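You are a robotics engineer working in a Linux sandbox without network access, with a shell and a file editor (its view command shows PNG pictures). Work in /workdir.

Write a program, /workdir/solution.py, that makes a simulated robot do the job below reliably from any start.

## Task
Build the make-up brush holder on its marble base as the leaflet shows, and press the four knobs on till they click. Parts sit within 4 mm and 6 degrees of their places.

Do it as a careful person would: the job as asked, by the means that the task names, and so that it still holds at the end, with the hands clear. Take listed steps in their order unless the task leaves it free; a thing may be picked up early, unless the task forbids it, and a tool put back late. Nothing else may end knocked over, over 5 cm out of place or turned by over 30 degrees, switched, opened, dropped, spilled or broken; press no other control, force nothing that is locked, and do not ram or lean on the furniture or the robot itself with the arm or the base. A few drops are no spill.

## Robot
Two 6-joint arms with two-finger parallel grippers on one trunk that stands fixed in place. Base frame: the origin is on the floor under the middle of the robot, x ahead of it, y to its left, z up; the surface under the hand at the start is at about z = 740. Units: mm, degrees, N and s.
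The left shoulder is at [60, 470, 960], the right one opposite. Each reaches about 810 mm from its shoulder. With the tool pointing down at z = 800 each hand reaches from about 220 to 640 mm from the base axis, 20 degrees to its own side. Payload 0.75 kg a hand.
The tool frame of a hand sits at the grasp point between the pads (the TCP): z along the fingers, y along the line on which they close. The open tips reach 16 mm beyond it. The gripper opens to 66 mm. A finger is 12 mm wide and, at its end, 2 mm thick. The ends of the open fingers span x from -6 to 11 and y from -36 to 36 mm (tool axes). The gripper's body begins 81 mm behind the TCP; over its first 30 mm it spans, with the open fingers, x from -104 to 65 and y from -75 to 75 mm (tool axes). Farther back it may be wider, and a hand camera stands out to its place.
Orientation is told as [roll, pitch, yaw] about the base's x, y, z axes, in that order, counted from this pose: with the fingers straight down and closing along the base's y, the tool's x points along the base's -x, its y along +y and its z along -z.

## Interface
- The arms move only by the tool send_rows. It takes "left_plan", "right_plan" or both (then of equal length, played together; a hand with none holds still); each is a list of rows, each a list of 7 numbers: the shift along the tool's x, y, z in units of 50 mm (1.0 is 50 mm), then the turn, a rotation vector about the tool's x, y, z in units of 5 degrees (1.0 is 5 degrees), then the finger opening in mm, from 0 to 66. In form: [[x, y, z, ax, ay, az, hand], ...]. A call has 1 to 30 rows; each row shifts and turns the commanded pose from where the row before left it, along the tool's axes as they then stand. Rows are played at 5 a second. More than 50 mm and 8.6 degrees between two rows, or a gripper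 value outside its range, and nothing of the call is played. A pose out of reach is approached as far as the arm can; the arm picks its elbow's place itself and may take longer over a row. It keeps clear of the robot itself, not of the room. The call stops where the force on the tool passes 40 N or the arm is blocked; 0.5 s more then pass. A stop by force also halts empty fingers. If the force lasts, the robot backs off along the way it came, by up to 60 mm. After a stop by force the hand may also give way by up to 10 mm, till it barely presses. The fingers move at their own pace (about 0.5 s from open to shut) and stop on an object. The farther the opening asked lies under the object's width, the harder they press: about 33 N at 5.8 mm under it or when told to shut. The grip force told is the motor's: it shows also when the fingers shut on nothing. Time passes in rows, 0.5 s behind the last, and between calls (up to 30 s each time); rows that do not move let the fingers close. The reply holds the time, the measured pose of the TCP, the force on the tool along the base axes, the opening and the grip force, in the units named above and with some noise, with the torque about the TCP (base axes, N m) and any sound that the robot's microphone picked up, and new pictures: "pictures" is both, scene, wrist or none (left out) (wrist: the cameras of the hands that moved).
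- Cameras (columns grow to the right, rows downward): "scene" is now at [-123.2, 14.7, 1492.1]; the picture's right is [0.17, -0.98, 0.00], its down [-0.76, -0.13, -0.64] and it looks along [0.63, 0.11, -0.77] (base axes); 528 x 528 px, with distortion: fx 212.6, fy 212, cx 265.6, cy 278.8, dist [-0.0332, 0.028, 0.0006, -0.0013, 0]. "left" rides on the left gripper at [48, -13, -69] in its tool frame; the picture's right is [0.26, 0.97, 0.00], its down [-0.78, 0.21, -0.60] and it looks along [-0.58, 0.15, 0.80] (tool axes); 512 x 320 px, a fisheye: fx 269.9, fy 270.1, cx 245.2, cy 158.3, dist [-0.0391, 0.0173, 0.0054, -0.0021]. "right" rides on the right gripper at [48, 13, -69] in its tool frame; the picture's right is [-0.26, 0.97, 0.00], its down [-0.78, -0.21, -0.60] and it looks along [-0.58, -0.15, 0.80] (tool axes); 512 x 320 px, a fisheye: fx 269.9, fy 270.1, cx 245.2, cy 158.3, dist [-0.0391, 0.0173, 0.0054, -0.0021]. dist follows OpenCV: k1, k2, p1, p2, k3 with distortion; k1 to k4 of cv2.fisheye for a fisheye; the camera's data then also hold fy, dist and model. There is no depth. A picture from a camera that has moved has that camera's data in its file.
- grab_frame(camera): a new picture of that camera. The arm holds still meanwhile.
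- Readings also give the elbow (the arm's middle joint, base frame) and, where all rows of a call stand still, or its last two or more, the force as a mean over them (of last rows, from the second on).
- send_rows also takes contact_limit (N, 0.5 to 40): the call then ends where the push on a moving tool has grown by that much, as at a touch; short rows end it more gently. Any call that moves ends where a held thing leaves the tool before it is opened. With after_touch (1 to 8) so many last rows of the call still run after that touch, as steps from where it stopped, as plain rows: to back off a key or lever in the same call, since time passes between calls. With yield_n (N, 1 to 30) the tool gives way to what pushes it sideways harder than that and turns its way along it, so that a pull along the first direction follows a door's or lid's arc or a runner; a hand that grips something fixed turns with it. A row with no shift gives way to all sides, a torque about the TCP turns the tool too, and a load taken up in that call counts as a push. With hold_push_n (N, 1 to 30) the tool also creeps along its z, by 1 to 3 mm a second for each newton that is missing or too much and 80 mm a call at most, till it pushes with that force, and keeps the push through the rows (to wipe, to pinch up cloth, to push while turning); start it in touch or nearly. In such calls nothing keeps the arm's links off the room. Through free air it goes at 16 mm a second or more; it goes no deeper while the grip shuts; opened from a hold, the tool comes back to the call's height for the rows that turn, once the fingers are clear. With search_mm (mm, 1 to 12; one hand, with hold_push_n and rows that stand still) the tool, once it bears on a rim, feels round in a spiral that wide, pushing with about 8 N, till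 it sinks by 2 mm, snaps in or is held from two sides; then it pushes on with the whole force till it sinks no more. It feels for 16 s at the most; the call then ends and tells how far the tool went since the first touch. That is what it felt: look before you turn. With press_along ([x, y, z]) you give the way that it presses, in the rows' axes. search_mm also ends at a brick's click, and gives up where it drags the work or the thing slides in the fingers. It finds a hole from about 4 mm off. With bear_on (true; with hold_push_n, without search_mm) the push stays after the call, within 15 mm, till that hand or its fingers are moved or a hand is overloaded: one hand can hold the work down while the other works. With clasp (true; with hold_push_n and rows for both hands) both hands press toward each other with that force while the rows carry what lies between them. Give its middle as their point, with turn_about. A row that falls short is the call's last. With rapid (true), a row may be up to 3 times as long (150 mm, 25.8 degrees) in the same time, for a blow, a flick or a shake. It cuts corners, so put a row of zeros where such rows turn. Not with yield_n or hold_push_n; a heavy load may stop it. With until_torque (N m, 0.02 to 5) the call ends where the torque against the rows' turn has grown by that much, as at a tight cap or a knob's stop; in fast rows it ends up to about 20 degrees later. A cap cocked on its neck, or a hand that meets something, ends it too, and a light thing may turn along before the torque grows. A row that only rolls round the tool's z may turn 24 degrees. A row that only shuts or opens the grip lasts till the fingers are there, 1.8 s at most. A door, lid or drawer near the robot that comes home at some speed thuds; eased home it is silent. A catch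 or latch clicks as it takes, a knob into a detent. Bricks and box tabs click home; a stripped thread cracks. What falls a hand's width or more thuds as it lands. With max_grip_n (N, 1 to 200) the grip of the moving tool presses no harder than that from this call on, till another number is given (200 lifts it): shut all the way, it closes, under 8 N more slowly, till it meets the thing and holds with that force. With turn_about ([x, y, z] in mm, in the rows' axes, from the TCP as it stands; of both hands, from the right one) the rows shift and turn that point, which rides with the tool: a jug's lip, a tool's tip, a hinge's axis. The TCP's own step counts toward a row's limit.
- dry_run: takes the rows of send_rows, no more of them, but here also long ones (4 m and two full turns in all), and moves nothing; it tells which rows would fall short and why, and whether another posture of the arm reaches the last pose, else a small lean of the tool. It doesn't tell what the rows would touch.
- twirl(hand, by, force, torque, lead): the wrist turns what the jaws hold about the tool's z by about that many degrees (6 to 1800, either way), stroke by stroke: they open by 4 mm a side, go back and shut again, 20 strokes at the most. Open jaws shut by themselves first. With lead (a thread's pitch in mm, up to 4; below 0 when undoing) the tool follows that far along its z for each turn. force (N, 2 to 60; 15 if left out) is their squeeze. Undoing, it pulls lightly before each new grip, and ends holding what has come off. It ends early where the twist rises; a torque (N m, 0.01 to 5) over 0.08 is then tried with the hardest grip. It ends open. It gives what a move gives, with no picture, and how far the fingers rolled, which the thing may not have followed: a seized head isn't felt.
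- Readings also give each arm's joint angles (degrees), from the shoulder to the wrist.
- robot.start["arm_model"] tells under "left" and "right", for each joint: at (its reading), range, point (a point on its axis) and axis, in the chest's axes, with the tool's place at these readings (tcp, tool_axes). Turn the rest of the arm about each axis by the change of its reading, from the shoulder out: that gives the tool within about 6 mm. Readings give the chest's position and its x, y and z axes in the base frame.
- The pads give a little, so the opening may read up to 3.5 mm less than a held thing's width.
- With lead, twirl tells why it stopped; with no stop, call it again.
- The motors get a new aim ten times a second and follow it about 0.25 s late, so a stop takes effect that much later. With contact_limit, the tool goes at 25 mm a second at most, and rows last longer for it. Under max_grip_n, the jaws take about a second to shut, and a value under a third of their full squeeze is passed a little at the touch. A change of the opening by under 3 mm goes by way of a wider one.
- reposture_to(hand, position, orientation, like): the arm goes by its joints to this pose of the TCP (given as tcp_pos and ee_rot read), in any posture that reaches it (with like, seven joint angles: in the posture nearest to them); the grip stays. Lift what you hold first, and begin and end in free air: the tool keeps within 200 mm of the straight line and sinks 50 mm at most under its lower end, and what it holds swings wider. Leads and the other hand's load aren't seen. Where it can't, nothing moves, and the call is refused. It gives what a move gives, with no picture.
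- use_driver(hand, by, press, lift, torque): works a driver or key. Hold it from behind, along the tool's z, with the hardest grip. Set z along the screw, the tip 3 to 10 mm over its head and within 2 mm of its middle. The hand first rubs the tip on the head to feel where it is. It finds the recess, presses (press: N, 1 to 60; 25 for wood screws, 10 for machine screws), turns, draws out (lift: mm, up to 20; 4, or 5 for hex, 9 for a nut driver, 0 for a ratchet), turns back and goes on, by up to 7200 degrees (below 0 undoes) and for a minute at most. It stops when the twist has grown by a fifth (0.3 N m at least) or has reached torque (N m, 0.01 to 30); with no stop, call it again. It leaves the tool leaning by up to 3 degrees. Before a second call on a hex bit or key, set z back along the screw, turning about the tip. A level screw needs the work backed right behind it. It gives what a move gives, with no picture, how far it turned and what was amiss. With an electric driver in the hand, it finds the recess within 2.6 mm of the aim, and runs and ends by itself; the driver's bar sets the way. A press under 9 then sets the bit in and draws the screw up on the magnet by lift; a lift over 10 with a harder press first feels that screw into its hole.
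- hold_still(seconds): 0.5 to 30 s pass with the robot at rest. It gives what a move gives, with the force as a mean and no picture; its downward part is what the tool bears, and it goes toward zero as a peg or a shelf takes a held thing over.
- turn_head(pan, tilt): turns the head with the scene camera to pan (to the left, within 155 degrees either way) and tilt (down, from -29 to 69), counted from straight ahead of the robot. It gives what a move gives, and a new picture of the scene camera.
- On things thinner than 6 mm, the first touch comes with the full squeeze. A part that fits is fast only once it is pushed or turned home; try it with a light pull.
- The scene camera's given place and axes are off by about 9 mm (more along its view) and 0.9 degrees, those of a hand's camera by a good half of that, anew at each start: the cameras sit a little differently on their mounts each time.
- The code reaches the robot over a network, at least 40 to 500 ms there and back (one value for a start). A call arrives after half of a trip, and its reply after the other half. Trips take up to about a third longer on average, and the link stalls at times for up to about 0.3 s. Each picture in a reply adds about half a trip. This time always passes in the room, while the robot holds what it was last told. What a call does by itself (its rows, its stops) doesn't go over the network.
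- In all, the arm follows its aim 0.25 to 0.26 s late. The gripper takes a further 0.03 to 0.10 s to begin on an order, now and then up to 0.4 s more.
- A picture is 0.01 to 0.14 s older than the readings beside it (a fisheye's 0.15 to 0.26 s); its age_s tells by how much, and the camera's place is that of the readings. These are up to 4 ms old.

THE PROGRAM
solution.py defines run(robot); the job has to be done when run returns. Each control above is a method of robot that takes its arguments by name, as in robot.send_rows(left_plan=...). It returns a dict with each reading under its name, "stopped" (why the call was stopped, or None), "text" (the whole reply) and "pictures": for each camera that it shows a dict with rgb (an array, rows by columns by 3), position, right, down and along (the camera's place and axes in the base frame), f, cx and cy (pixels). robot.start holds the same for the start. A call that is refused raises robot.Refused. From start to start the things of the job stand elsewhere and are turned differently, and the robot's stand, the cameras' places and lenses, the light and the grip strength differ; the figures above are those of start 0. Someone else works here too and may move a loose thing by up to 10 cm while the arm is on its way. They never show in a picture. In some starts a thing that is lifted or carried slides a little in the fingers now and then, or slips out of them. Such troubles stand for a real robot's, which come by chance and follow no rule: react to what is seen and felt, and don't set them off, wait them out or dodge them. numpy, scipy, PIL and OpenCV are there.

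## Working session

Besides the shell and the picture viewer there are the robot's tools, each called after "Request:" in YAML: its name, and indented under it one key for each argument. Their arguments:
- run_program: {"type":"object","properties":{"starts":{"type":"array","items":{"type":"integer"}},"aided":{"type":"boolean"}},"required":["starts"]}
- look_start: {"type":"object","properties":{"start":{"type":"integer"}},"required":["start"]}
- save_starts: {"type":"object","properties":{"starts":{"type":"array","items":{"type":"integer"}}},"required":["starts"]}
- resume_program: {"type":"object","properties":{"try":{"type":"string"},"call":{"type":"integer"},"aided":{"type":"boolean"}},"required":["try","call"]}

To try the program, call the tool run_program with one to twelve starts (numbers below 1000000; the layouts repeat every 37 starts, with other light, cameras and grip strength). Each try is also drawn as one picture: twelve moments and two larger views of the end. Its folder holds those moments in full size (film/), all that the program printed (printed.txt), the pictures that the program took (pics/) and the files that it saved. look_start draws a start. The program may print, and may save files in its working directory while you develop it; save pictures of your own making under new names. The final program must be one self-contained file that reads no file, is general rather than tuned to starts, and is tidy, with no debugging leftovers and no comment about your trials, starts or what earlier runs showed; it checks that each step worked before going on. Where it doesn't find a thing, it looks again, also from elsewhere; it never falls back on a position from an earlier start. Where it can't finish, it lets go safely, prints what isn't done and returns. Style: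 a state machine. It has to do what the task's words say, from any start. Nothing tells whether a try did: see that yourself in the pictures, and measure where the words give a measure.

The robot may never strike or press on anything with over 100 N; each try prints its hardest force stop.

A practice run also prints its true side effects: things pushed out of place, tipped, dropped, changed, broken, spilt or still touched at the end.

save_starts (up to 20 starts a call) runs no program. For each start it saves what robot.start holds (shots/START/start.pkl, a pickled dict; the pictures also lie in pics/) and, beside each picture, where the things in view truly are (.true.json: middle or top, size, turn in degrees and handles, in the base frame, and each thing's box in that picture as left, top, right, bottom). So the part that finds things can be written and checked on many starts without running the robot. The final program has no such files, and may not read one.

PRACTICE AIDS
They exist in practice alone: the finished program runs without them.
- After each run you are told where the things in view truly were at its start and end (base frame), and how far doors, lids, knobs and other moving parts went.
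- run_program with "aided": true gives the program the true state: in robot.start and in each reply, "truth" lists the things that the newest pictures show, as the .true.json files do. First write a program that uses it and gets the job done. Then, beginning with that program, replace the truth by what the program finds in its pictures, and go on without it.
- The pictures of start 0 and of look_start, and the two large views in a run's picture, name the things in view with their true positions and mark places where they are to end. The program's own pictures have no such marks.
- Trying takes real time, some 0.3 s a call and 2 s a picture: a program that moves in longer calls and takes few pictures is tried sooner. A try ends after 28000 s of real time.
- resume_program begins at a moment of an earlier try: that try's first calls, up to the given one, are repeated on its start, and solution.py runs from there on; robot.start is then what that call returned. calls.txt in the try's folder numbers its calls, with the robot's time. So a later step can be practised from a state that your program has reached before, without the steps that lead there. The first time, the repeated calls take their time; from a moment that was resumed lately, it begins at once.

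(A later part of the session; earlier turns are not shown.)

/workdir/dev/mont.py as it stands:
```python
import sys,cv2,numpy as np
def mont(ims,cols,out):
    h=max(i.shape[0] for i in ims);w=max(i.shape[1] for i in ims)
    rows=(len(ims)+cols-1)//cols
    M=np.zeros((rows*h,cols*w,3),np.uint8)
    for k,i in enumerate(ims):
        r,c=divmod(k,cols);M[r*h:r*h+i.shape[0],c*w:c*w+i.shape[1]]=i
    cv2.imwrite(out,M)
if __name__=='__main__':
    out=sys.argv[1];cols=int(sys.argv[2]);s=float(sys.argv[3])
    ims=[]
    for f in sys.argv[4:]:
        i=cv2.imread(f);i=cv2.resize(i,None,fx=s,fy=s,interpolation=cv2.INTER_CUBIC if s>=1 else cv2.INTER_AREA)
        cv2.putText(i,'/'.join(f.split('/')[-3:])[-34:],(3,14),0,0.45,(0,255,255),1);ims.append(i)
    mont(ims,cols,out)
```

Request:
run_program:
  starts: [6,8,10,12,13,14,3,15,17,18,4,2]

```text
start 6: the program ran to its end; ended at 374 s after 193 calls; force stops 0; side effects: none; picture: runs/023_start6/film.png
truly, at the start (base frame, mm): marble base middle [395.0, 82.0, 748.0], turned -111.0 degrees; pink pane middle [336.0, 413.0, 795.0], turned -1.0 degrees; pink pane middle [335.0, 373.0, 795.0], turned -1.0 degrees; pink pane middle [334.0, 333.0, 795.0], turned -1.0 degrees; pink pane middle [333.0, 293.0, 795.0], turned -1.0 degrees; white divider middle [333.0, 253.0, 793.0], turned -1.0 degrees; teal divider middle [332.0, 213.0, 793.0], turned -1.0 degrees; grooved post middle [435.0, -81.0, 808.0], turned -90.0 degrees; grooved post middle [435.0, -137.0, 808.0], turned -90.0 degrees; grooved post middle [435.0, -193.0, 808.0], turned -90.0 degrees; grooved post middle [435.0, -249.0, 808.0], turned -90.0 degrees; top frame middle [335.0, -110.0, 764.0], turned -90.0 degrees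; pearl knob middle [530.0, -165.0, 749.0], turned -141.0 degrees; pearl knob middle [409.0, -28.0, 749.0], turned 76.0 degrees; pearl knob middle [263.0, 30.0, 749.0], turned -19.0 degrees; pearl knob middle [280.0, -234.0, 758.0], turned -79.0 degrees
truly, at the end (base frame, mm): marble base middle [369.0, 86.0, 748.0], turned -117.0 degrees; pink pane middle [336.0, 413.0, 795.0], turned -1.0 degrees; pink pane middle [335.0, 373.0, 795.0], turned -1.0 degrees; pink pane middle [334.0, 333.0, 795.0], turned -1.0 degrees; pink pane middle [333.0, 293.0, 795.0], turned -1.0 degrees; white divider middle [333.0, 253.0, 793.0], turned -1.0 degrees; teal divider middle [332.0, 213.0, 793.0], turned -1.0 degrees; grooved post middle [428.0, 106.0, 801.0], turned -27.0 degrees; grooved post middle [396.0, -178.0, 757.0], turned -13.0 degrees; grooved post middle [336.0, -213.0, 757.0], turned -126.0 degrees; grooved post middle [435.0, -249.0, 808.0], turned -90.0 degrees; top frame middle [335.0, -110.0, 764.0], turned -90.0 degrees; pearl knob middle [530.0, -165.0, 749.0], turned -141.0 degrees; pearl knob middle [409.0, -28.0, 749.0], turned 76.0 degrees; pearl knob middle [263.0, 30.0, 749.0], turned -19.0 degrees; pearl knob middle [280.0, -234.0, 758.0], turned -79.0 degrees
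Not done (the top frame was not found): post, post, post, top frame, knob, knob, knob, knob, white divider, teal divider, pink pane, pink pane, pink pane, pink pane

start 8: the program ran to its end; ended at 806 s after 474 calls; force stops 0; side effects: none; picture: runs/023_start8/film.png
truly, at the start (base frame, mm): marble base middle [401.0, 81.0, 748.0], turned 76.0 degrees; pink pane middle [461.0, 405.0, 795.0], turned 4.0 degrees; pink pane middle [464.0, 365.0, 795.0], turned 4.0 degrees; pink pane middle [467.0, 326.0, 795.0], turned 4.0 degrees; pink pane middle [470.0, 286.0, 795.0], turned 4.0 degrees; white divider middle [473.0, 246.0, 793.0], turned 4.0 degrees; teal divider middle [476.0, 206.0, 793.0], turned 4.0 degrees; grooved post middle [534.0, -72.0, 808.0], turned -91.0 degrees; grooved post middle [533.0, -128.0, 808.0], turned -91.0 degrees; grooved post middle [532.0, -184.0, 808.0], turned -91.0 degrees; grooved post middle [531.0, -240.0, 808.0], turned -91.0 degrees; top frame middle [434.0, -99.0, 764.0], turned -91.0 degrees; pearl knob middle [513.0, -298.0, 749.0], turned 84.0 degrees; pearl knob middle [294.0, 63.0, 749.0], turned 154.0 degrees; pearl knob middle [355.0, -297.0, 749.0], turned -130.0 degrees; pearl knob middle [555.0, 81.0, 749.0], turned -121.0 degrees
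truly, at the end (base frame, mm): marble base middle [352.0, 66.0, 748.0], turned 78.0 degrees; pink pane middle [461.0, 405.0, 795.0], turned 4.0 degrees; pink pane middle [464.0, 365.0, 795.0], turned 4.0 degrees; pink pane middle [467.0, 326.0, 795.0], turned 4.0 degrees; pink pane middle [470.0, 286.0, 795.0], turned 4.0 degrees; white divider middle [473.0, 246.0, 793.0], turned 4.0 degrees; teal divider middle [476.0, 206.0, 793.0], turned 4.0 degrees; grooved post middle [404.0, 101.0, 801.0], turned -12.0 degrees; grooved post middle [318.0, 118.0, 801.0], turned -102.0 degrees; grooved post middle [386.0, 14.0, 801.0], turned -12.0 degrees; grooved post middle [300.0, 32.0, 801.0], turned -102.0 degrees; top frame middle [352.0, 66.0, 844.0], turned -102.0 degrees; pearl knob middle [318.0, 118.0, 856.0], turned 52.0 degrees; pearl knob middle [300.0, 32.0, 856.0], turned 168.0 degrees; pearl knob middle [404.0, 101.0, 856.0], turned -8.0 degrees; pearl knob middle [386.0, 14.0, 856.0], turned -146.0 degrees
Not done (the knob is not where it should be): white divider, teal divider, pink pane, pink pane, pink pane, pink pane

start 10: the program ran to its end; ended at 869 s after 554 calls; force stops 0; side effects: none; picture: runs/023_start10/film.png
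truly, at the start (base frame, mm): marble base middle [380.0, 77.0, 748.0], turned 158.0 degrees; pink pane middle [396.0, 409.0, 795.0], turned 12.0 degrees; pink pane middle [404.0, 370.0, 795.0], turned 12.0 degrees; pink pane middle [413.0, 331.0, 795.0], turned 12.0 degrees; pink pane middle [421.0, 292.0, 795.0], turned 12.0 degrees; white divider middle [429.0, 253.0, 793.0], turned 12.0 degrees; teal divider middle [437.0, 214.0, 793.0], turned 12.0 degrees; grooved post middle [538.0, -79.0, 808.0], turned -90.0 degrees; grooved post middle [538.0, -135.0, 808.0], turned -90.0 degrees; grooved post middle [539.0, -191.0, 808.0], turned -90.0 degrees; grooved post middle [539.0, -247.0, 808.0], turned -90.0 degrees; top frame middle [438.0, -108.0, 764.0], turned -90.0 degrees; pearl knob middle [353.0, -273.0, 749.0], turned 170.0 degrees; pearl knob middle [606.0, -90.0, 749.0], turned 153.0 degrees; pearl knob middle [523.0, -277.0, 758.0], turned -178.0 degrees; pearl knob middle [283.0, -135.0, 749.0], turned -16.0 degrees
truly, at the end (base frame, mm): marble base middle [352.0, 61.0, 748.0], turned 159.0 degrees; pink pane middle [396.0, 409.0, 795.0], turned 12.0 degrees; pink pane middle [404.0, 370.0, 795.0], turned 12.0 degrees; pink pane middle [413.0, 331.0, 795.0], turned 12.0 degrees; pink pane middle [421.0, 292.0, 795.0], turned 12.0 degrees; white divider middle [429.0, 253.0, 793.0], turned 12.0 degrees; teal divider middle [437.0, 214.0, 793.0], turned 12.0 degrees; grooved post middle [409.0, 86.0, 801.0], turned -21.0 degrees; grooved post middle [328.0, 118.0, 801.0], turned -21.0 degrees; grooved post middle [377.0, 4.0, 801.0], turned -21.0 degrees; grooved post middle [295.0, 36.0, 801.0], turned -111.0 degrees; top frame middle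 [352.0, 61.0, 844.0], turned -22.0 degrees; pearl knob middle [409.0, 86.0, 856.0], turned 13.0 degrees; pearl knob middle [328.0, 118.0, 856.0], turned 171.0 degrees; pearl knob middle [377.0, 4.0, 856.0], turned 72.0 degrees; pane board middle [417.0, 310.0, 752.0], turned -78.0 degrees
Not done (the knob is not where it should be): knob, white divider, teal divider, pink pane, pink pane, pink pane, pink pane

start 12: the program ran to its end; ended at 634 s after 418 calls; force stops 0; side effects: none; picture: runs/023_start12/film.png
truly, at the start (base frame, mm): marble base middle [486.0, 68.0, 748.0], turned -98.0 degrees; pink pane middle [537.0, 418.0, 795.0], turned 0.0 degrees; pink pane middle [538.0, 378.0, 795.0], turned 0.0 degrees; pink pane middle [538.0, 338.0, 795.0], turned 0.0 degrees; pink pane middle [538.0, 298.0, 795.0], turned 0.0 degrees; white divider middle [539.0, 259.0, 793.0], turned 0.0 degrees; teal divider middle [539.0, 219.0, 793.0], turned 0.0 degrees; grooved post middle [585.0, -81.0, 808.0], turned -90.0 degrees; grooved post middle [585.0, -137.0, 808.0], turned -90.0 degrees; grooved post middle [585.0, -193.0, 808.0], turned -90.0 degrees; grooved post middle [585.0, -249.0, 808.0], turned -90.0 degrees; top frame middle [485.0, -110.0, 764.0], turned -90.0 degrees; pearl knob middle [329.0, 22.0, 749.0], turned -167.0 degrees; pearl knob middle [652.0, 74.0, 749.0], turned -82.0 degrees; pearl knob middle [383.0, -171.0, 749.0], turned 31.0 degrees; pane board middle [538.0, 317.0, 752.0], turned -90.0 degrees
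truly, at the end (base frame, mm): marble base middle [356.0, 39.0, 748.0], turned -97.0 degrees; pink pane middle [537.0, 418.0, 795.0], turned 0.0 degrees; pink pane middle [538.0, 376.0, 795.0], turned 0.0 degrees; pink pane middle [538.0, 339.0, 795.0], turned 0.0 degrees; pink pane middle [538.0, 301.0, 795.0], turned 0.0 degrees; white divider middle [535.0, 259.0, 793.0], turned 0.0 degrees; teal divider middle [537.0, 221.0, 793.0], turned 0.0 degrees; grooved post middle [405.0, 78.0, 801.0], turned -8.0 degrees; grooved post middle [318.0, 88.0, 801.0], turned -7.0 degrees; grooved post middle [395.0, -11.0, 801.0], turned -7.0 degrees; grooved post middle [307.0, 1.0, 801.0], turned -97.0 degrees; top frame middle [357.0, 39.0, 844.0], turned -7.0 degrees; pearl knob middle [307.0, -45.0, 749.0], turned 175.0 degrees; pearl knob middle [652.0, -205.0, 749.0], turned -107.0 degrees; pearl knob middle [713.0, 183.0, 749.0], turned 132.0 degrees; pearl knob middle [383.0, -171.0, 749.0], turned 31.0 degrees
Not done (the knob may lie on its side): knob, knob, knob, knob, white divider, teal divider, pink pane, pink pane, pink pane, pink pane

start 13: the program ran to its end; ended at 352 s after 222 calls; force stops 0; side effects: none; picture: runs/023_start13/film.png
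truly, at the start (base frame, mm): marble base middle [399.0, 74.0, 748.0], turned -116.0 degrees; pink pane middle [395.0, 413.0, 795.0], turned 12.0 degrees; pink pane middle [403.0, 374.0, 795.0], turned 12.0 degrees; pink pane middle [412.0, 335.0, 795.0], turned 12.0 degrees; pink pane middle [421.0, 296.0, 795.0], turned 12.0 degrees; white divider middle [429.0, 257.0, 793.0], turned 12.0 degrees; teal divider middle [438.0, 218.0, 793.0], turned 12.0 degrees; grooved post middle [535.0, -81.0, 808.0], turned -90.0 degrees; grooved post middle [535.0, -137.0, 808.0], turned -90.0 degrees; grooved post middle [535.0, -193.0, 808.0], turned -90.0 degrees; grooved post middle [535.0, -249.0, 808.0], turned -90.0 degrees; top frame middle [435.0, -110.0, 764.0], turned -90.0 degrees; pearl knob middle [683.0, -293.0, 749.0], turned 169.0 degrees; pearl knob middle [546.0, -42.0, 758.0], turned 145.0 degrees; pearl knob middle [296.0, -209.0, 749.0], turned -103.0 degrees; pearl knob middle [340.0, -246.0, 749.0], turned 106.0 degrees
truly, at the end (base frame, mm): marble base middle [372.0, 69.0, 748.0], turned -115.0 degrees; pink pane middle [395.0, 413.0, 795.0], turned 12.0 degrees; pink pane middle [403.0, 374.0, 795.0], turned 12.0 degrees; pink pane middle [412.0, 335.0, 795.0], turned 12.0 degrees; pink pane middle [421.0, 296.0, 795.0], turned 12.0 degrees; white divider middle [429.0, 257.0, 793.0], turned 12.0 degrees; teal divider middle [438.0, 218.0, 793.0], turned 12.0 degrees; grooved post middle [430.0, 90.0, 801.0], turned -115.0 degrees; grooved post middle [350.0, 127.0, 801.0], turned 155.0 degrees; grooved post middle [590.0, -169.0, 759.0], turned -60.0 degrees; grooved post middle [588.0, -225.0, 759.0], turned -54.0 degrees; top frame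 middle [435.0, -110.0, 764.0], turned -90.0 degrees; pearl knob middle [683.0, -293.0, 749.0], turned 169.0 degrees; pearl knob middle [546.0, -42.0, 758.0], turned 145.0 degrees; pearl knob middle [296.0, -209.0, 749.0], turned -103.0 degrees; pearl knob middle [340.0, -246.0, 749.0], turned 106.0 degrees
Not done (the post or its seat is out of reach): post, post, top frame, knob, knob, knob, knob, white divider, teal divider, pink pane, pink pane, pink pane, pink pane

start 14: the program ran to its end; ended at 611 s after 380 calls; force stops 1, the hardest at 40 N; side effects: none; picture: runs/023_start14/film.png
truly, at the start (base frame, mm): marble base middle [535.0, 90.0, 748.0], turned -78.0 degrees; pink pane middle [484.0, 415.0, 795.0], turned 10.0 degrees; pink pane middle [491.0, 376.0, 795.0], turned 10.0 degrees; pink pane middle [498.0, 336.0, 795.0], turned 10.0 degrees; pink pane middle [506.0, 297.0, 795.0], turned 10.0 degrees; white divider middle [513.0, 258.0, 793.0], turned 10.0 degrees; teal divider middle [520.0, 219.0, 793.0], turned 10.0 degrees; grooved post middle [535.0, -81.0, 808.0], turned -90.0 degrees; grooved post middle [535.0, -137.0, 808.0], turned -90.0 degrees; grooved post middle [535.0, -193.0, 808.0], turned -90.0 degrees; grooved post middle [535.0, -249.0, 808.0], turned -90.0 degrees; top frame middle [435.0, -110.0, 764.0], turned -90.0 degrees; pearl knob middle [280.0, 105.0, 749.0], turned 157.0 degrees; pearl knob middle [510.0, -287.0, 758.0], turned -152.0 degrees; pearl knob middle [325.0, -265.0, 749.0], turned -8.0 degrees; post board middle [463.0, -165.0, 751.0], turned -90.0 degrees
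truly, at the end (base frame, mm): marble base middle [329.0, 49.0, 748.0], turned -75.0 degrees; pink pane middle [484.0, 415.0, 795.0], turned 10.0 degrees; pink pane middle [491.0, 376.0, 795.0], turned 10.0 degrees; pink pane middle [498.0, 336.0, 795.0], turned 10.0 degrees; pink pane middle [506.0, 297.0, 795.0], turned 10.0 degrees; white divider middle [513.0, 258.0, 793.0], turned 10.0 degrees; teal divider middle [520.0, 219.0, 793.0], turned 10.0 degrees; grooved post middle [360.0, 104.0, 801.0], turned 15.0 degrees; grooved post middle [275.0, 80.0, 801.0], turned -75.0 degrees; grooved post middle [328.0, 5.0, 765.0], turned 107.0 degrees; grooved post middle [602.0, -288.0, 753.0], turned 97.0 degrees; top frame middle [435.0, -110.0, 764.0], turned -90.0 degrees; pearl knob middle [340.0, 198.0, 749.0], turned 117.0 degrees; pearl knob middle [510.0, -287.0, 758.0], turned -152.0 degrees; pearl knob middle [325.0, -265.0, 749.0], turned -8.0 degrees; pearl knob middle [637.0, -169.0, 749.0], turned 113.0 degrees
Not done (the post was not found): post, post, top frame, knob, knob, knob, knob, white divider, teal divider, pink pane, pink pane, pink pane, pink pane

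start 3: the program ran to its end; ended at 603 s after 328 calls; force stops 0; side effects: none; picture: runs/023_start3/film.png
truly, at the start (base frame, mm): marble base middle [436.0, 72.0, 748.0], turned -49.0 degrees; pink pane middle [431.0, 402.0, 795.0], turned 2.0 degrees; pink pane middle [432.0, 362.0, 795.0], turned 2.0 degrees; pink pane middle [434.0, 322.0, 795.0], turned 2.0 degrees; pink pane middle [435.0, 282.0, 795.0], turned 2.0 degrees; white divider middle [437.0, 242.0, 793.0], turned 2.0 degrees; teal divider middle [439.0, 202.0, 793.0], turned 2.0 degrees; grooved post middle [535.0, -81.0, 808.0], turned -90.0 degrees; grooved post middle [535.0, -137.0, 808.0], turned -90.0 degrees; grooved post middle [535.0, -193.0, 808.0], turned -90.0 degrees; grooved post middle [535.0, -249.0, 808.0], turned -90.0 degrees; top frame middle [435.0, -110.0, 764.0], turned -90.0 degrees; pearl knob middle [294.0, 109.0, 749.0], turned 92.0 degrees; pearl knob middle [447.0, -299.0, 749.0], turned -44.0 degrees; pearl knob middle [650.0, -65.0, 749.0], turned 28.0 degrees; pearl knob middle [573.0, -41.0, 749.0], turned 112.0 degrees
truly, at the end (base frame, mm): marble base middle [389.0, 52.0, 748.0], turned -22.0 degrees; pink pane middle [431.0, 402.0, 795.0], turned 2.0 degrees; pink pane middle [432.0, 362.0, 795.0], turned 2.0 degrees; pink pane middle [434.0, 322.0, 795.0], turned 2.0 degrees; pink pane middle [435.0, 282.0, 795.0], turned 2.0 degrees; white divider middle [437.0, 242.0, 793.0], turned 2.0 degrees; teal divider middle [439.0, 202.0, 793.0], turned 2.0 degrees; grooved post middle [446.0, 77.0, 801.0], turned -21.0 degrees; grooved post middle [364.0, 109.0, 801.0], turned -22.0 degrees; grooved post middle [414.0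, -5.0, 801.0], turned 69.0 degrees; grooved post middle [332.0, 27.0, 801.0], turned -22.0 degrees; top frame middle [435.0, -110.0, 764.0], turned -90.0 degrees; pearl knob middle [294.0, 109.0, 749.0], turned 92.0 degrees; pearl knob middle [447.0, -299.0, 749.0], turned -44.0 degrees; pearl knob middle [650.0, -65.0, 749.0], turned 28.0 degrees; pearl knob middle [573.0, -41.0, 749.0], turned 112.0 degrees
Not done (no free way for the right arm): top frame, knob, knob, knob, knob, white divider, teal divider, pink pane, pink pane, pink pane, pink pane

start 15: the program ran to its end; ended at 613 s after 321 calls; force stops 0; side effects: none; picture: runs/023_start15/film.png
truly, at the start (base frame, mm): marble base middle [459.0, 75.0, 748.0], turned -79.0 degrees; pink pane middle [426.0, 401.0, 795.0], turned 20.0 degrees; pink pane middle [440.0, 364.0, 795.0], turned 20.0 degrees; pink pane middle [453.0, 326.0, 795.0], turned 20.0 degrees; pink pane middle [467.0, 288.0, 795.0], turned 20.0 degrees; white divider middle [480.0, 251.0, 793.0], turned 20.0 degrees; teal divider middle [494.0, 213.0, 793.0], turned 20.0 degrees; grooved post middle [516.0, -78.0, 808.0], turned -89.0 degrees; grooved post middle [516.0, -134.0, 808.0], turned -89.0 degrees; grooved post middle [517.0, -190.0, 808.0], turned -89.0 degrees; grooved post middle [517.0, -246.0, 808.0], turned -89.0 degrees; top frame middle [416.0, -108.0, 764.0], turned -89.0 degrees; pearl knob middle [505.0, -357.0, 749.0], turned -1.0 degrees; pearl knob middle [291.0, -311.0, 749.0], turned 0.0 degrees; pearl knob middle [601.0, 76.0, 749.0], turned 161.0 degrees; pearl knob middle [631.0, -138.0, 749.0], turned 8.0 degrees
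truly, at the end (base frame, mm): marble base middle [329.0, 44.0, 748.0], turned -78.0 degrees; pink pane middle [426.0, 401.0, 795.0], turned 20.0 degrees; pink pane middle [439.0, 365.0, 795.0], turned 20.0 degrees; pink pane middle [460.0, 324.0, 766.0], turned 19.0 degrees; pink pane middle [337.0, 2.0, 799.0], turned 12.0 degrees; white divider middle [480.0, 251.0, 793.0], turned 20.0 degrees; teal divider middle [493.0, 213.0, 793.0], turned 20.0 degrees; grooved post middle [363.0, 97.0, 801.0], turned 12.0 degrees; grooved post middle [277.0, 78.0, 801.0], turned 12.0 degrees; grooved post middle [381.0, 11.0, 801.0], turned -79.0 degrees; grooved post middle [295.0, -8.0, 801.0], turned -78.0 degrees; top frame middle [417.0, -108.0, 764.0], turned -89.0 degrees; pearl knob middle [505.0, -357.0, 749.0], turned -1.0 degrees; pearl knob middle [291.0, -311.0, 749.0], turned 0.0 degrees; pearl knob middle [601.0, 76.0, 749.0], turned 161.0 degrees; pearl knob middle [631.0, -138.0, 749.0], turned 8.0 degrees
Not done (the white divider was not found): pink pane, pink pane, pink pane, top frame, knob, knob, knob, knob, white divider, teal divider

start 17: the program ran to its end; ended at 71 s after 37 calls; force stops 0; side effects: none; picture: runs/023_start17/film.png
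truly, at the start (base frame, mm): marble base middle [519.0, 119.0, 748.0], turned -71.0 degrees; pink pane middle [414.0, 461.0, 795.0], turned 11.0 degrees; pink pane middle [422.0, 422.0, 795.0], turned 11.0 degrees; pink pane middle [430.0, 383.0, 795.0], turned 11.0 degrees; pink pane middle [437.0, 343.0, 795.0], turned 11.0 degrees; white divider middle [445.0, 304.0, 793.0], turned 11.0 degrees; teal divider middle [453.0, 265.0, 793.0], turned 11.0 degrees; grooved post middle [429.0, -42.0, 808.0], turned -85.0 degrees; grooved post middle [433.0, -98.0, 808.0], turned -85.0 degrees; grooved post middle [438.0, -154.0, 808.0], turned -85.0 degrees; grooved post middle [443.0, -209.0, 808.0], turned -85.0 degrees; top frame middle [331.0, -79.0, 764.0], turned -85.0 degrees; pearl knob middle [361.0, 31.0, 749.0], turned -121.0 degrees; pearl knob middle [628.0, -212.0, 749.0], turned -155.0 degrees; pearl knob middle [573.0, -67.0, 749.0], turned 41.0 degrees; pearl knob middle [440.0, -337.0, 749.0], turned 139.0 degrees
truly, at the end (base frame, mm): marble base middle [519.0, 119.0, 748.0], turned -71.0 degrees; pink pane middle [414.0, 461.0, 795.0], turned 11.0 degrees; pink pane middle [422.0, 422.0, 795.0], turned 11.0 degrees; pink pane middle [430.0, 383.0, 795.0], turned 11.0 degrees; pink pane middle [437.0, 343.0, 795.0], turned 11.0 degrees; white divider middle [445.0, 304.0, 793.0], turned 11.0 degrees; teal divider middle [453.0, 265.0, 793.0], turned 11.0 degrees; grooved post middle [429.0, -42.0, 808.0], turned -85.0 degrees; grooved post middle [433.0, -98.0, 808.0], turned -85.0 degrees; grooved post middle [438.0, -154.0, 808.0], turned -85.0 degrees; grooved post middle [443.0, -209.0, 808.0], turned -85.0 degrees; top frame middle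 [331.0, -79.0, 764.0], turned -85.0 degrees; pearl knob middle [402.0, 19.0, 749.0], turned 48.0 degrees; pearl knob middle [628.0, -212.0, 749.0], turned -155.0 degrees; pearl knob middle [573.0, -67.0, 749.0], turned 41.0 degrees; pearl knob middle [440.0, -337.0, 749.0], turned 139.0 degrees
Not done (no place from which the right hand can look): post, post, post, post, top frame, knob, knob, knob, knob, white divider, teal divider, pink pane, pink pane, pink pane, pink pane

start 18: the program ran to its end; ended at 1128 s after 673 calls; force stops 0; side effects: none; picture: runs/023_start18/film.png
truly, at the start (base frame, mm): marble base middle [557.0, 82.0, 748.0], turned 177.0 degrees; pink pane middle [440.0, 419.0, 795.0], turned -4.0 degrees; pink pane middle [437.0, 379.0, 795.0], turned -4.0 degrees; pink pane middle [435.0, 339.0, 795.0], turned -4.0 degrees; pink pane middle [432.0, 299.0, 795.0], turned -4.0 degrees; white divider middle [429.0, 259.0, 793.0], turned -4.0 degrees; teal divider middle [426.0, 219.0, 793.0], turned -4.0 degrees; grooved post middle [483.0, -70.0, 808.0], turned -83.0 degrees; grooved post middle [490.0, -126.0, 808.0], turned -83.0 degrees; grooved post middle [498.0, -181.0, 808.0], turned -83.0 degrees; grooved post middle [505.0, -237.0, 808.0], turned -83.0 degrees; top frame middle [388.0, -112.0, 764.0], turned -83.0 degrees; pearl knob middle [304.0, -336.0, 749.0], turned -169.0 degrees; pearl knob middle [457.0, -187.0, 758.0], turned 118.0 degrees; pearl knob middle [565.0, -439.0, 749.0], turned -27.0 degrees; pearl knob middle [393.0, -222.0, 758.0], turned 159.0 degrees
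truly, at the end (base frame, mm): marble base middle [329.0, 38.0, 748.0], turned 179.0 degrees; pink pane middle [440.0, 419.0, 795.0], turned -4.0 degrees; pink pane middle [437.0, 379.0, 795.0], turned -4.0 degrees; pink pane middle [435.0, 339.0, 795.0], turned -4.0 degrees; pink pane middle [432.0, 299.0, 795.0], turned -4.0 degrees; white divider middle [429.0, 259.0, 793.0], turned -4.0 degrees; teal divider middle [426.0, 219.0, 793.0], turned -4.0 degrees; grooved post middle [374.0, 81.0, 801.0], turned -1.0 degrees; grooved post middle [286.0, 83.0, 801.0], turned -1.0 degrees; grooved post middle [372.0, -7.0, 801.0], turned -1.0 degrees; grooved post middle [284.0, -5.0, 801.0], turned 89.0 degrees; top frame middle [328.0, 38.0, 844.0], turned -92.0 degrees; pearl knob middle [372.0, -7.0, 858.0], turned 83.0 degrees; pearl knob middle [373.0, 81.0, 856.0], turned 116.0 degrees; pearl knob middle [298.0, 34.0, 766.0], turned 130.0 degrees; pearl knob middle [286.0, 83.0, 856.0], turned -100.0 degrees
Not done (the knob is not where it should be): white divider, teal divider, pink pane, pink pane, pink pane, pink pane

start 4: the program ran to its end; ended at 247 s after 133 calls; force stops 0; side effects: none; picture: runs/023_start4/film.png
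truly, at the start (base frame, mm): marble base middle [401.0, 61.0, 748.0], turned 67.0 degrees; pink pane middle [306.0, 412.0, 795.0], turned 6.0 degrees; pink pane middle [310.0, 372.0, 795.0], turned 6.0 degrees; pink pane middle [314.0, 332.0, 795.0], turned 6.0 degrees; pink pane middle [318.0, 292.0, 795.0], turned 6.0 degrees; white divider middle [322.0, 253.0, 793.0], turned 6.0 degrees; teal divider middle [326.0, 213.0, 793.0], turned 6.0 degrees; grooved post middle [430.0, -88.0, 808.0], turned -91.0 degrees; grooved post middle [429.0, -144.0, 808.0], turned -91.0 degrees; grooved post middle [428.0, -200.0, 808.0], turned -91.0 degrees; grooved post middle [427.0, -256.0, 808.0], turned -91.0 degrees; top frame middle [330.0, -115.0, 764.0], turned -91.0 degrees; pearl knob middle [292.0, -223.0, 758.0], turned 46.0 degrees; pearl knob middle [520.0, -169.0, 749.0], turned -92.0 degrees; pearl knob middle [588.0, -194.0, 749.0], turned 72.0 degrees; post board middle [357.0, -170.0, 751.0], turned -91.0 degrees
truly, at the end (base frame, mm): marble base middle [372.0, 60.0, 748.0], turned 68.0 degrees; pink pane middle [306.0, 412.0, 795.0], turned 6.0 degrees; pink pane middle [310.0, 372.0, 795.0], turned 6.0 degrees; pink pane middle [314.0, 332.0, 795.0], turned 6.0 degrees; pink pane middle [318.0, 294.0, 795.0], turned 6.0 degrees; white divider middle [322.0, 272.0, 796.0], turned 6.0 degrees; teal divider middle [326.0, 213.0, 793.0], turned 6.0 degrees; grooved post middle [430.0, -88.0, 808.0], turned -91.0 degrees; grooved post middle [429.0, -144.0, 808.0], turned -91.0 degrees; grooved post middle [428.0, -200.0, 808.0], turned -91.0 degrees; grooved post middle [427.0, -256.0, 808.0], turned -91.0 degrees; top frame middle [330.0, -115.0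, 764.0], turned -91.0 degrees; pearl knob middle [292.0, -223.0, 758.0], turned 46.0 degrees; pearl knob middle [520.0, -169.0, 749.0], turned -92.0 degrees; pearl knob middle [507.0, 166.0, 749.0], turned -123.0 degrees; pearl knob middle [588.0, -194.0, 749.0], turned 72.0 degrees
Not done (the pink pane was not found): white divider, teal divider, post, post, post, post, pink pane, pink pane, pink pane, pink pane, top frame, knob, knob, knob, knob

start 2: the program ran to its end; ended at 50 s after 33 calls; force stops 0; side effects: none; picture: runs/023_start2/film.png
truly, at the start (base frame, mm): marble base middle [420.0, 140.0, 748.0], turned -92.0 degrees; pink pane middle [445.0, 455.0, 795.0], turned -10.0 degrees; pink pane middle [438.0, 415.0, 795.0], turned -10.0 degrees; pink pane middle [431.0, 376.0, 795.0], turned -10.0 degrees; pink pane middle [424.0, 337.0, 795.0], turned -10.0 degrees; white divider middle [417.0, 297.0, 793.0], turned -10.0 degrees; teal divider middle [410.0, 258.0, 793.0], turned -10.0 degrees; grooved post middle [462.0, -23.0, 808.0], turned -86.0 degrees; grooved post middle [466.0, -79.0, 808.0], turned -86.0 degrees; grooved post middle [469.0, -135.0, 808.0], turned -86.0 degrees; grooved post middle [473.0, -190.0, 808.0], turned -86.0 degrees; top frame middle [364.0, -58.0, 764.0], turned -86.0 degrees; pearl knob middle [426.0, -304.0, 749.0], turned 77.0 degrees; pearl knob middle [306.0, 69.0, 749.0], turned -50.0 degrees; pearl knob middle [562.0, -6.0, 749.0], turned 84.0 degrees; pane board middle [427.0, 355.0, 752.0], turned -100.0 degrees
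truly, at the end (base frame, mm): marble base middle [420.0, 140.0, 748.0], turned -92.0 degrees; pink pane middle [445.0, 455.0, 795.0], turned -10.0 degrees; pink pane middle [438.0, 415.0, 795.0], turned -10.0 degrees; pink pane middle [431.0, 376.0, 795.0], turned -10.0 degrees; pink pane middle [424.0, 337.0, 795.0], turned -10.0 degrees; white divider middle [417.0, 297.0, 793.0], turned -10.0 degrees; teal divider middle [410.0, 258.0, 793.0], turned -10.0 degrees; grooved post middle [462.0, -23.0, 808.0], turned -86.0 degrees; grooved post middle [466.0, -79.0, 808.0], turned -86.0 degrees; grooved post middle [469.0, -135.0, 808.0], turned -86.0 degrees; grooved post middle [473.0, -190.0, 808.0], turned -86.0 degrees; top frame middle [364.0, -58.0, 764.0], turned -86.0 degrees; pearl knob middle [426.0, -304.0, 749.0], turned 77.0 degrees; pearl knob middle [261.0, 76.0, 749.0], turned 151.0 degrees; pearl knob middle [510.0, 79.0, 749.0], turned -179.0 degrees; pane board middle [427.0, 355.0, 752.0], turned -100.0 degrees
Not done (no place from which the left hand can look): post, post, post, post, top frame, knob, knob, knob, knob, white divider, teal divider, pink pane, pink pane, pink pane, pink pane
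```

```bash
cd /workdir; python tmp/s.py 023; tail -22 runs/023_start2/log.txt | cut -c1-200; tail -14 runs/023_start17/log.txt | cut -c1-200
```

```text
023_start2 VARIANT 6 K DROP knob <part slipped>@26 <no place from which left hand can look>@29++++++ END 50s
023_start3 VARIANT 2 P < marble base is not where it should be>@21 slide DROP post <part slipped>@51 search P1 DROP post <part slipped>@104 search hunt hunt < post is not where it should be>@121 search hunt hunt P1 DROP post <part slipped>@176 search hunt- <top frame was not found>@189 search hunt hunt P1 DROP post <part slipped>@243 search hunt- <top frame was not found>@256 search hunt- <top frame was not found>@265 search hunt- <top frame was not found>@275 search hunt hunt <no free way for right arm>@286 search hunt P1 END 603s
023_start4 VARIANT 11 W mv slide DROP white divider <part slipped>@56 search hunt hunt- <pink pane was not found>@69 search hunt- <pink pane was not found>@79 search hunt hunt- <pink pane was not found>@89 search hunt- <pink pane was not found>@99 search hunt hunt- <pink pane was not found>@109 search hunt- <pink pane was not found>@119 search hunt- <pink pane was not found>@129 END 247s
023_start6 VARIANT 0 P <knob may lie on its side>@19 study:1 slide DROP post <part slipped>@55 search hunt P1 DROP post <part slipped>@106 search hunt DROP post <part slipped>@129 search hunt- <post was not found>@141 search hunt- <top frame was not found>@151 search hunt- <top frame was not found>@160 search hunt hunt- <post was not found>@170 search hunt hunt hunt- <post was not found>@179 search hunt- <top frame was not found>@189 END 374s
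023_start8 VARIANT 5 FK DROP knob <part slipped>@28 study:90 mv slide P1 P1 P1 slide P1 DROP top frame <part slipped>@216 search F1 < knob is not where it should be>@264 DROP knob <part slipped>@279 study:90 K1 DROP knob <part slipped>@334 study:90 K1 DROP knob <part slipped>@385 study:90 K1 < knob is not where it should be>@434 K1 END 806s
023_start10 VARIANT 7 K slide P1 P1 P1 P1 <top frame slipped>@152 HEARD None STOP stopped in row 1 (right hand): the held thin@153 <right arm was stopped: stopped in row 1 (rig>@153 search F1 < knob is not where it should be>@192 DROP knob <part slipped>@207 study:0 DROP knob <part slipped>@236 study:90 K1 K1 DROP knob <part slipped>@324 study:90 K1 < knob is not where it should be>@386+ DROP knob <part slipped>@437 < knob is not where it should be>@458++++ END 869s
023_start12 VARIANT 9 K DROP knob <part slipped>@29 study:0 slide P1 P1 P1 P1 F1 < knob is not where it should be>@208 DROP knob <part slipped>@226 study:0 study:0 study:0 < knob is not where it should be>@381 <knob may lie on its side>@390 study:3 < knob is not where it should be>@405 <knob may lie on its side>@414 END 634s
023_start13 VARIANT 3 P slide DROP post <part slipped>@41 search P2 DROP post <part slipped>@105 search hunt P2 DROP post <part slipped>@167 search hunt DROP post <part slipped>@190 search hunt <post or its seat is out of reach>@202 search <post or its seat is out of reach>@211 search <post or its seat is out of reach>@218 END 352s
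023_start14 VARIANT 1 P mv slide DROP post <part slipped>@72 search P1 DROP post <part slipped>@122 search P1 DROP post <part slipped>@174 search hunt- <post was not found>@187 search hunt DROP post <part slipped>@208 HEARD None STOP stopped in row 2 (right hand): the force on @213 <right arm was stopped: stopped in row 2 (rig>@213 < post is not where it should be>@228 search hunt mv P7 HEARD thud STOP None@361 < post is not where it should be>@363 search hunt- <post was not found>@376 END 611s
023_start15 VARIANT 10 p slide P1 P2 P1 P1 DROP pink pane <part slipped>@166 search hunt- <white divider was not found>@179 search hunt p3 DROP pink pane <part slipped>@248 search hunt- <white divider was not found>@260 search hunt- <white divider was not found>@269 search hunt- <white divider was not found>@279 search hunt- <white divider was not found>@288 search hunt- <white divider was not found>@298 search hunt- <white divider was not found>@307 search hunt- <white divider was not found>@317 END 612s
023_start17 VARIANT 8 K DROP knob <part slipped>@26 <no place from which right hand can look>@33++++++ END 71s
023_start18 VARIANT 4 FK slide P2 P1 P1 P1 DROP top frame <part slipped>@173 search F1 <knob may lie on its side>@219 study:1 DROP knob <part slipped>@239 study:0 DROP knob <part slipped>@267 study:90 K1 K1 DROP knob <part slipped>@345 study:0 study:0 study:0 HEARD pop STOP None@563 study:0 K1 DROP knob <part slipped>@618 study:90 HEARD pop, pop STOP None@655 K2 HEARD thud STOP None@667 < knob is not where it should be>@669 END 1128s
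[16 17s] == place_base
[16 17s] pick knob left [302.7  69.4 740. ] lean 0 tilt 15
       v4 knob  l:0.74/8; knob #2 l:0.70/9 l:0.70/9 l!0.33/14 l!0.31/14 l!0.30/16 l!0.37/11;
[25 33s] DROP knob
[26 36s] TROUBLE Trouble('the part slipped')
[26 36s] == recover
[29 40s] TROUBLE Trouble('no place from which the left hand can look')
[29 40s] == recover
[29 40s] TROUBLE Trouble('no place from which the left hand can look')
[29 40s] == recover
[29 40s] TROUBLE Trouble('no place from which the left hand can look')
[29 40s] == recover
[29 40s] TROUBLE Trouble('no place from which the left hand can look')
[29 40s] == recover
[29 40s] TROUBLE Trouble('no place from which the left hand can look')
[29 40s] == recover
[29 40s] TROUBLE Trouble('no place from which the left hand can look')
[29 40s] == recover
[29 40s] TROUBLE Trouble('no place from which the left hand can look')
[29 40s] == give_up
[29 40s] == finish
[33 50s] END cpu 10
[33 55s] TROUBLE Trouble('no place from which the right hand can look')
[33 55s] == recover
[33 55s] TROUBLE Trouble('no place from which the right hand can look')
[33 55s] == recover
[33 55s] TROUBLE Trouble('no place from which the right hand can look')
[33 55s] == recover
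[33 55s] TROUBLE Trouble('no place from which the right hand can look')
[33 55s] == recover
[33 55s] TROUBLE Trouble('no place from which the right hand can look')
[33 55s] == recover
[33 55s] TROUBLE Trouble('no place from which the right hand can look')
[33 55s] == give_up
[33 55s] == finish
[37 71s] END cpu 12
```

```bash
cd /workdir; awk -F'[][ ]' '/^\[/{n=$2} n>=345' runs/023_start18/log.txt | grep -v "hover\|press\|trace\|marbl\|== seat\|== survey\|place_base\|== carry\|change_view" | cut -c1-330 | head -90
```

```text
[345 570s] TROUBLE Trouble('the part slipped')
[345 570s] == recover
[351 582s] note_knobs [ 288. -419.] [ 564. -438.]
[351 582s] == study
       v95 knob  r:0.66/8 r:0.66/8 r:0.71/9 r!0.37/10 r!0.39/10 r:0.51/10 r!0.35/13 r!0.36/9 r:0.42/12 r:0.42/11 r!0.26/9 r!0.36/10 r:0.45/11 r!0.26/8 r!0.35/9 r!0.39/12 r:0.44/9 r!0.33/8 r!0.36/10 r!0.35/9 r:0.54/9 r!0.36/9 r!0.37/9 r:0.58/9 r!0.28/9 r!0.35/12 r!0.32/9 r:0.49/9 r!0.23/12 r!0.26/9 r:0.46/9 r!0.31/12 r!0.29/9 r!0
[361 601s] study True [ 290.7 -421.   747.9] lean 0 29
[361 601s] == fetch
[361 601s] pick knob right [ 290.7 -421.   739.9] lean 0 tilt 15
       v98 knob  r:0.71/8; knob  r:0.71/9;
[375 627s] look [-0.2  1.4 17.5  3.2 -0.6  0.2] [0.4 0.8 0.6] [ 0.8  0.8  0.6  0.2  0.2 -0. ]
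[380 632s] look [ 0.8 -1.1 14.6  0.5 -0.1  0.1] [0.4 0.7 0.5] [ 0.8  0.8  0.7  0.2  0.2 -0.1]
[384 640s] look [ 4.2 -6.9 11.7 -0.8 -0.8 -0.2] [0.4 0.7 0.5] [1.4 2.2 0.9 0.1 0.2 0.5]
[391 652s] look [ 4.9 -8.7 12.  -0.5 -0.9  0.5] [0.4 0.7 0.5] [ 1.4  2.1  0.9 -0.   0.2  0.8]
[397 662s] look [  5.2 -10.4  11.9  -0.4  -0.6   0.5] [0.4 0.7 0.5] [ 1.6  2.1  1.  -0.   0.2  1.1]
[400 666s] look [ 5.2 -8.5  5.4  1.6 -0.6  0.6] [0.4 0.8 0.5] [0.6 0.6 0.8 0.1 0.2 0.4]
[409 680s] look [ 3.4 -6.1 11.8 -0.3 -0.8  0.1] [0.4 0.8 0.5] [2.  2.  1.  0.  0.1 1.1]
[420 697s] == study
       v114 knob  r:0.73/9 r:0.68/8 r:0.64/8 r:0.44/10 r!0.26/12 r:0.45/11 r!0.33/8 r!0.36/13 r:0.43/12 r!0.39/8 r!0.37/14 r!0.34/12 r:0.55/9 r!0.34/12 r!0.24/9 r:0.46/9 r!0.32/13 r!0.26/8 r:0.41/9 r!0.32/9 r!0.39/9 r!0.39/8 r!0.22/9 r:0.54/8 r!0.38/11 r!0.22/8 r!0.40/9 r:0.43/12 r!0.27/9 r!0.26/9 r:0.51/11 r!0.17/9 r!0.38/10 r:
[430 716s] study True [ 289.4 -422.6  748. ] lean 0 2
[430 716s] == fetch
[430 716s] pick knob right [ 289.4 -422.6  740. ] lean 0 tilt 15
       v117 knob  r:0.71/8; knob  r:0.72/9;
[443 740s] look [-0.1 -2.2 21.1  2.7 -0.4  0.3] [0.4 0.9 0.6] [0.8 0.7 0.9 0.1 0.2 0.6]
[446 744s] look [ 1.2 -0.4 13.2  1.  -0.4 -0.2] [0.4 0.7 0.5] [0.8 0.5 0.9 0.2 0.2 0.4]
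[454 756s] look [ 2.7 -5.2 12.2 -0.6 -0.5 -0.1] [0.3 0.7 0.5] [1.4 1.3 0.9 0.1 0.2 0.8]
[459 766s] look [ 4.2 -6.9 12.4 -0.5 -0.6  0.1] [0.3 0.7 0.5] [1.7 1.6 1.  0.1 0.1 1.2]
[471 785s] look [-0.2 -2.9  2.4  2.8 -3.1 -2.1] [0.3 0.7 0.5] [-2.4 -1.6  1.2  0.3  0.2 -1.8]
[474 790s] look [ 0.4 -3.4  1.3  4.5 -3.3 -2. ] [0.3 0.5 0.3] [-2.9 -0.7  1.1  0.2  0.2 -2. ]
[481 803s] look [ 2.1  0.5  7.8 -1.8  0.  -0.4] [0.5 0.7 0.6] [0.7 0.4 1.2 0.2 0.1 0.2]
[494 822s] == study
       v133 knob  r:0.73/8 r:0.64/8 r:0.69/8 r:0.41/10 r!0.25/12 r:0.46/10 r!0.34/9 r!0.36/13 r:0.43/12 r:0.44/9 r!0.33/11 r!0.21/12 r:0.54/9 r!0.30/12 r!0.23/9 r:0.56/8 r!0.29/12 r!0.25/9 r:0.41/9 r!0.28/10 r!0.34/8 r!0.39/8 r!0.26/9 r:0.55/9 r!0.36/10 r!0.28/8 r:0.44/9 r:0.42/12 r!0.27/9 r!0.24/9 r:0.47/11 r!0.24/9 r!0.39/10 r
[504 841s] study True [ 291.2 -422.1  748.9] lean 0 -54
[504 841s] == fetch
[504 841s] pick knob right [ 291.2 -422.1  740.9] lean 0 tilt 15
       v136 knob  r:0.73/8; knob  r:0.70/9;
[518 865s] look [-1.2  4.1 13.9  3.8  0.1  0.3] [0.4 0.8 0.7] [-0.2 -0.1  0.4  0.1  0.  -0.1]
[524 872s] look [-0.1  0.5 13.7  0.8 -0.2  0.2] [0.4 0.7 0.5] [ 0.3 -0.2  0.5  0.1 -0.  -0.2]
[529 881s] look [ 0.3 -2.3 12.1  0.4 -0.8  0. ] [0.3 0.5 0.4] [ 0.6  0.8  0.6  0.  -0.   0.2]
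[537 893s] look [ 4.8 -7.4 12.3 -0.9 -0.6 -0.1] [0.3 0.6 0.5] [ 1.6  2.   0.9 -0.  -0.1  1.1]
[549 910s] look [ 2.2 -5.6  2.   2.7 -3.5 -2. ] [0.4 0.7 0.5] [-1.6 -0.6  0.9  0.4  0.  -1.2]
[552 913s] look [ 1.9 -6.5  1.2  4.2 -3.6 -1.8] [0.3 0.6 0.4] [-1.5 -0.6  0.8  0.4  0.  -1.3]
[562 928s] HEARD snap STOP None
[562 928s] look [ 0.4  3.9  1.5  1.  -3.  -3.4] [0.3 0.5 0.3] [-0.8 -0.4  0.8  0.3  0.  -0.9]
[563 930s] HEARD pop STOP None
[569 942s] == study
       v152 knob  r:0.73/8 r:0.62/8 r:0.66/8 r!0.40/10 r!0.31/10 r:0.47/10 r!0.30/9 r!0.38/12 r:0.44/12 r:0.41/9 r!0.34/11 r!0.23/11 r:0.56/9 r!0.33/12 r!0.27/9 r:0.54/8 r!0.31/12 r!0.25/9 r:0.43/9 r!0.33/9 r:0.43/9 r!0.39/9 r!0.32/9 r:0.52/8 r!0.38/11 r!0.27/9 r!0.39/8 r:0.45/12 r!0.26/9 r!0.29/9 r:0.49/11 r!0.20/9 r!0.38/10 r:
[579 961s] study True [ 291.5 -422.4  748.7] lean 0 -68
[579 961s] == fetch
[579 961s] pick knob right [ 291.5 -422.4  740.7] lean 0 tilt 15
       v155 knob  r:0.72/8; knob  r:0.69/9;
[592 987s] look [ 0.2 -0.8 16.5  2.5 -0.4  0.3] [0.3 0.5 0.4] [-0.3 -0.2  0.7  0.1 -0.1 -0.1]
[594 990s] look [ 0.1  0.3 13.6  0.6 -0.5  0.1] [0.3 0.4 0.3] [-0.2 -0.3  0.7  0.1 -0.1  0.1]
[600 997s] HEARD snap STOP None
[601 998s] look [ 0.8  0.5  1.7  0.8 -0.2 -0.1] [0.3 0.4 0.3] [ 0.2  0.2  0.8 -0.  -0.2  0.6]
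[601 998s] == release knob 1
[604 1003s] == check
   left at [ 0.5 -0.1  1.2  0.  -0.   0. ]
[606 1005s] == fetch
[606 1005s] pick knob right [ 564.3 -438.   740. ] lean 0 tilt 0
       v165 knob #2 r:0.53/5 r:0.59/5 r!0.39/9 r:0.46/9 r!0.39/11 r!0.35/12; knob #2 r:0.55/6 r:0.58/6 r!0.27/9 r!0.24/9 r!0.23/11 r!0.25/16;
[617 1023s] DROP knob
[618 1025s] TROUBLE Trouble('the part slipped')
[618 1025s] == recover
[624 1037s] note_knobs [ 542. -396.]
[624 1037s] == study
       v168 knob #8 r:0.38/8 r!0.13/8 r!0.13/8 r!0.29/15 r!0.26/9 r:0.55/9 r!0.31/15 r!0.29/13 r:0.43/9 r!0.35/13 r!0.28/14 r:0.52/9 r:0.40/9 r!0.10/12 r:0.52/8 r:0.45/9 r!0.21/12 r!0.37/9 r:0.49/9 r!0.18/12 r!0.39/9 r:0.71/8 r!0.15/10 r!0.34/12 r:0.69/9 r!0.15/9 r!0.30/12 r:0.45/9 r!0.12/9 r!0.27/14 r!0.35/10 r:0.54/9 r!0.33/14
[634 1059s] study True [ 541.3 -399.   756. ] lean 90 -173
[634 1059s] == fetch
[634 1059s] pick knob right [ 549.3 -398.1  756. ] lean 90 tilt 75
       v171 knob  r:0.69/9; knob  r:0.64/8;
[648 1086s] look [ 5.1 -0.4 20.9 -0.2  1.2  0.1] [0.4 0.3 0.3] [ 0.1 -0.1  0.8 -0.2 -0.1  0.5]
[652 1090s] look [-0.2  0.  12.4 -0.1  0.3  0.1] [0.5 0.3 0.3] [ 0.7 -0.2  1.  -0.2  0.1  0.6]
[655 1098s] HEARD pop, pop STOP None
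[656 1099s] look [ 2.3 -3.6 10.9 -0.3 -1.2  0.1] [0.4 0.3 0.3] [ 2.9  5.1  1.7 -0.8 -0.2  1.4]
[659 1102s] HEARD snap STOP None
[664 1111s] look [ 5.7 -8.   9.1  0.1 -1.5 -0. ] [0.4 0.3 0.3] [-1.   1.6  1.1 -0.6  0.2 -1.1]
[664 1111s] == release knob 2
[667 1116s] HEARD thud STOP None
[667 1116s] == check
[669 1118s] TROUBLE Gone('the knob is not where it should be')
[669 1118s] == recover
[669 1118s] == finish
[673 1128s] END cpu 73
```

```bash
cd /workdir; awk -F'[][ ]' '/^\[/{n=$2} n>=375 && n<=401' runs/023_start18/log.txt | cut -c1-200 | head -40; python dev/mont.py tmp/m.png 2 0.8 runs/023_start18/v10[2345].jpg
```

```text
[375 627s] look [-0.2  1.4 17.5  3.2 -0.6  0.2] [0.4 0.8 0.6] [ 0.8  0.8  0.6  0.2  0.2 -0. ]
[375 627s] == seat knob 0
[379 631s] hover [-0.1 -1.7 14.1 -0.1  0.1  0.1]
       v102 marbl  l:0.81/31 r:0.83/12; knob  r:0.48/6 l!0.00/2 r:0.51/6 l!0.00/2 r:0.49/6 l!0.00/2; top  l:0.50/35 r:0.55/23 l:0.49/35 r:0.54/23;
[380 632s] look [ 0.8 -1.1 14.6  0.5 -0.1  0.1] [0.4 0.7 0.5] [ 0.8  0.8  0.7  0.2  0.2 -0.1]
[381 633s] hover [ 0.4 -1.1 13.4  0.2  0.  -0. ]
[382 635s] press [ 2.1 -4.4 11.8 -1.  -0.5  0. ]
[383 640s] trace [ 4.  -7.2 11.7 -1.3 -0.5 -0.1]
       v104 marbl  l:0.80/31 r:0.85/9; knob  r:0.46/6 l!0.00/2 r:0.45/6 l!0.00/2 r:0.44/6 l!0.00/2; top  l:0.47/34 r:0.57/23 l:0.49/34 r:0.58/23;
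[384 640s] look [ 4.2 -6.9 11.7 -0.8 -0.8 -0.2] [0.4 0.7 0.5] [1.4 2.2 0.9 0.1 0.2 0.5]
[384 640s] == seat knob 1
[385 642s] press [ 5.2 -8.  14.2 -1.  -0.8 -0.3]
[388 644s] hover [ 1.2 -2.4 12.1  0.   0.1 -0.2]
[389 646s] press [ 3.6 -6.  11.6 -1.3 -0.2 -0.1]
[390 651s] trace [ 4.8 -8.7 11.9 -1.2 -0.6  0.4]
       v106 marbl  l:0.80/31 r:0.83/9; knob  r:0.46/6 l!0.00/2 r:0.46/6 l!0.00/2 r:0.46/6 l!0.00/2; top  l:0.48/34 r:0.58/23;
[391 652s] look [ 4.9 -8.7 12.  -0.5 -0.9  0.5] [0.4 0.7 0.5] [ 1.4  2.1  0.9 -0.   0.2  0.8]
[391 652s] == seat knob 2
[392 653s] press [ 6.  -8.7 15.5 -0.6 -0.8  0.4]
[394 655s] hover [ 1.9 -4.5 13.8 -0.3 -0.3  0.1]
[395 657s] press [ 3.  -7.4 11.8 -1.2 -0.2  0.2]
[396 661s] trace [  5.  -10.6  11.7  -1.4  -0.4   0.4]
       v108 marbl  l:0.79/31 r:0.82/7; knob  r:0.39/6 l!0.00/2 r!0.38/7 l!0.00/2 r!0.37/7 l!0.00/2; top  l:0.48/33 r:0.58/23;
[397 662s] look [  5.2 -10.4  11.9  -0.4  -0.6   0.5] [0.4 0.7 0.5] [ 1.6  2.1  1.  -0.   0.2  1.1]
[397 662s] == change_view
[399 666s] == carry
       v110 marbl  l:0.75/34 r:0.82/9; knob  r:0.43/6 l!0.00/0 r:0.43/6 l!0.00/0 r:0.44/6 l!0.00/0; top  l:0.51/45 r:0.59/23;
[400 666s] look [ 5.2 -8.5  5.4  1.6 -0.6  0.6] [0.4 0.8 0.5] [0.6 0.6 0.8 0.1 0.2 0.4]
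[400 666s] == seat knob 3
[401 668s] press [ 6.6 -9.1 13.1  1.6 -0.3  0.9]
```

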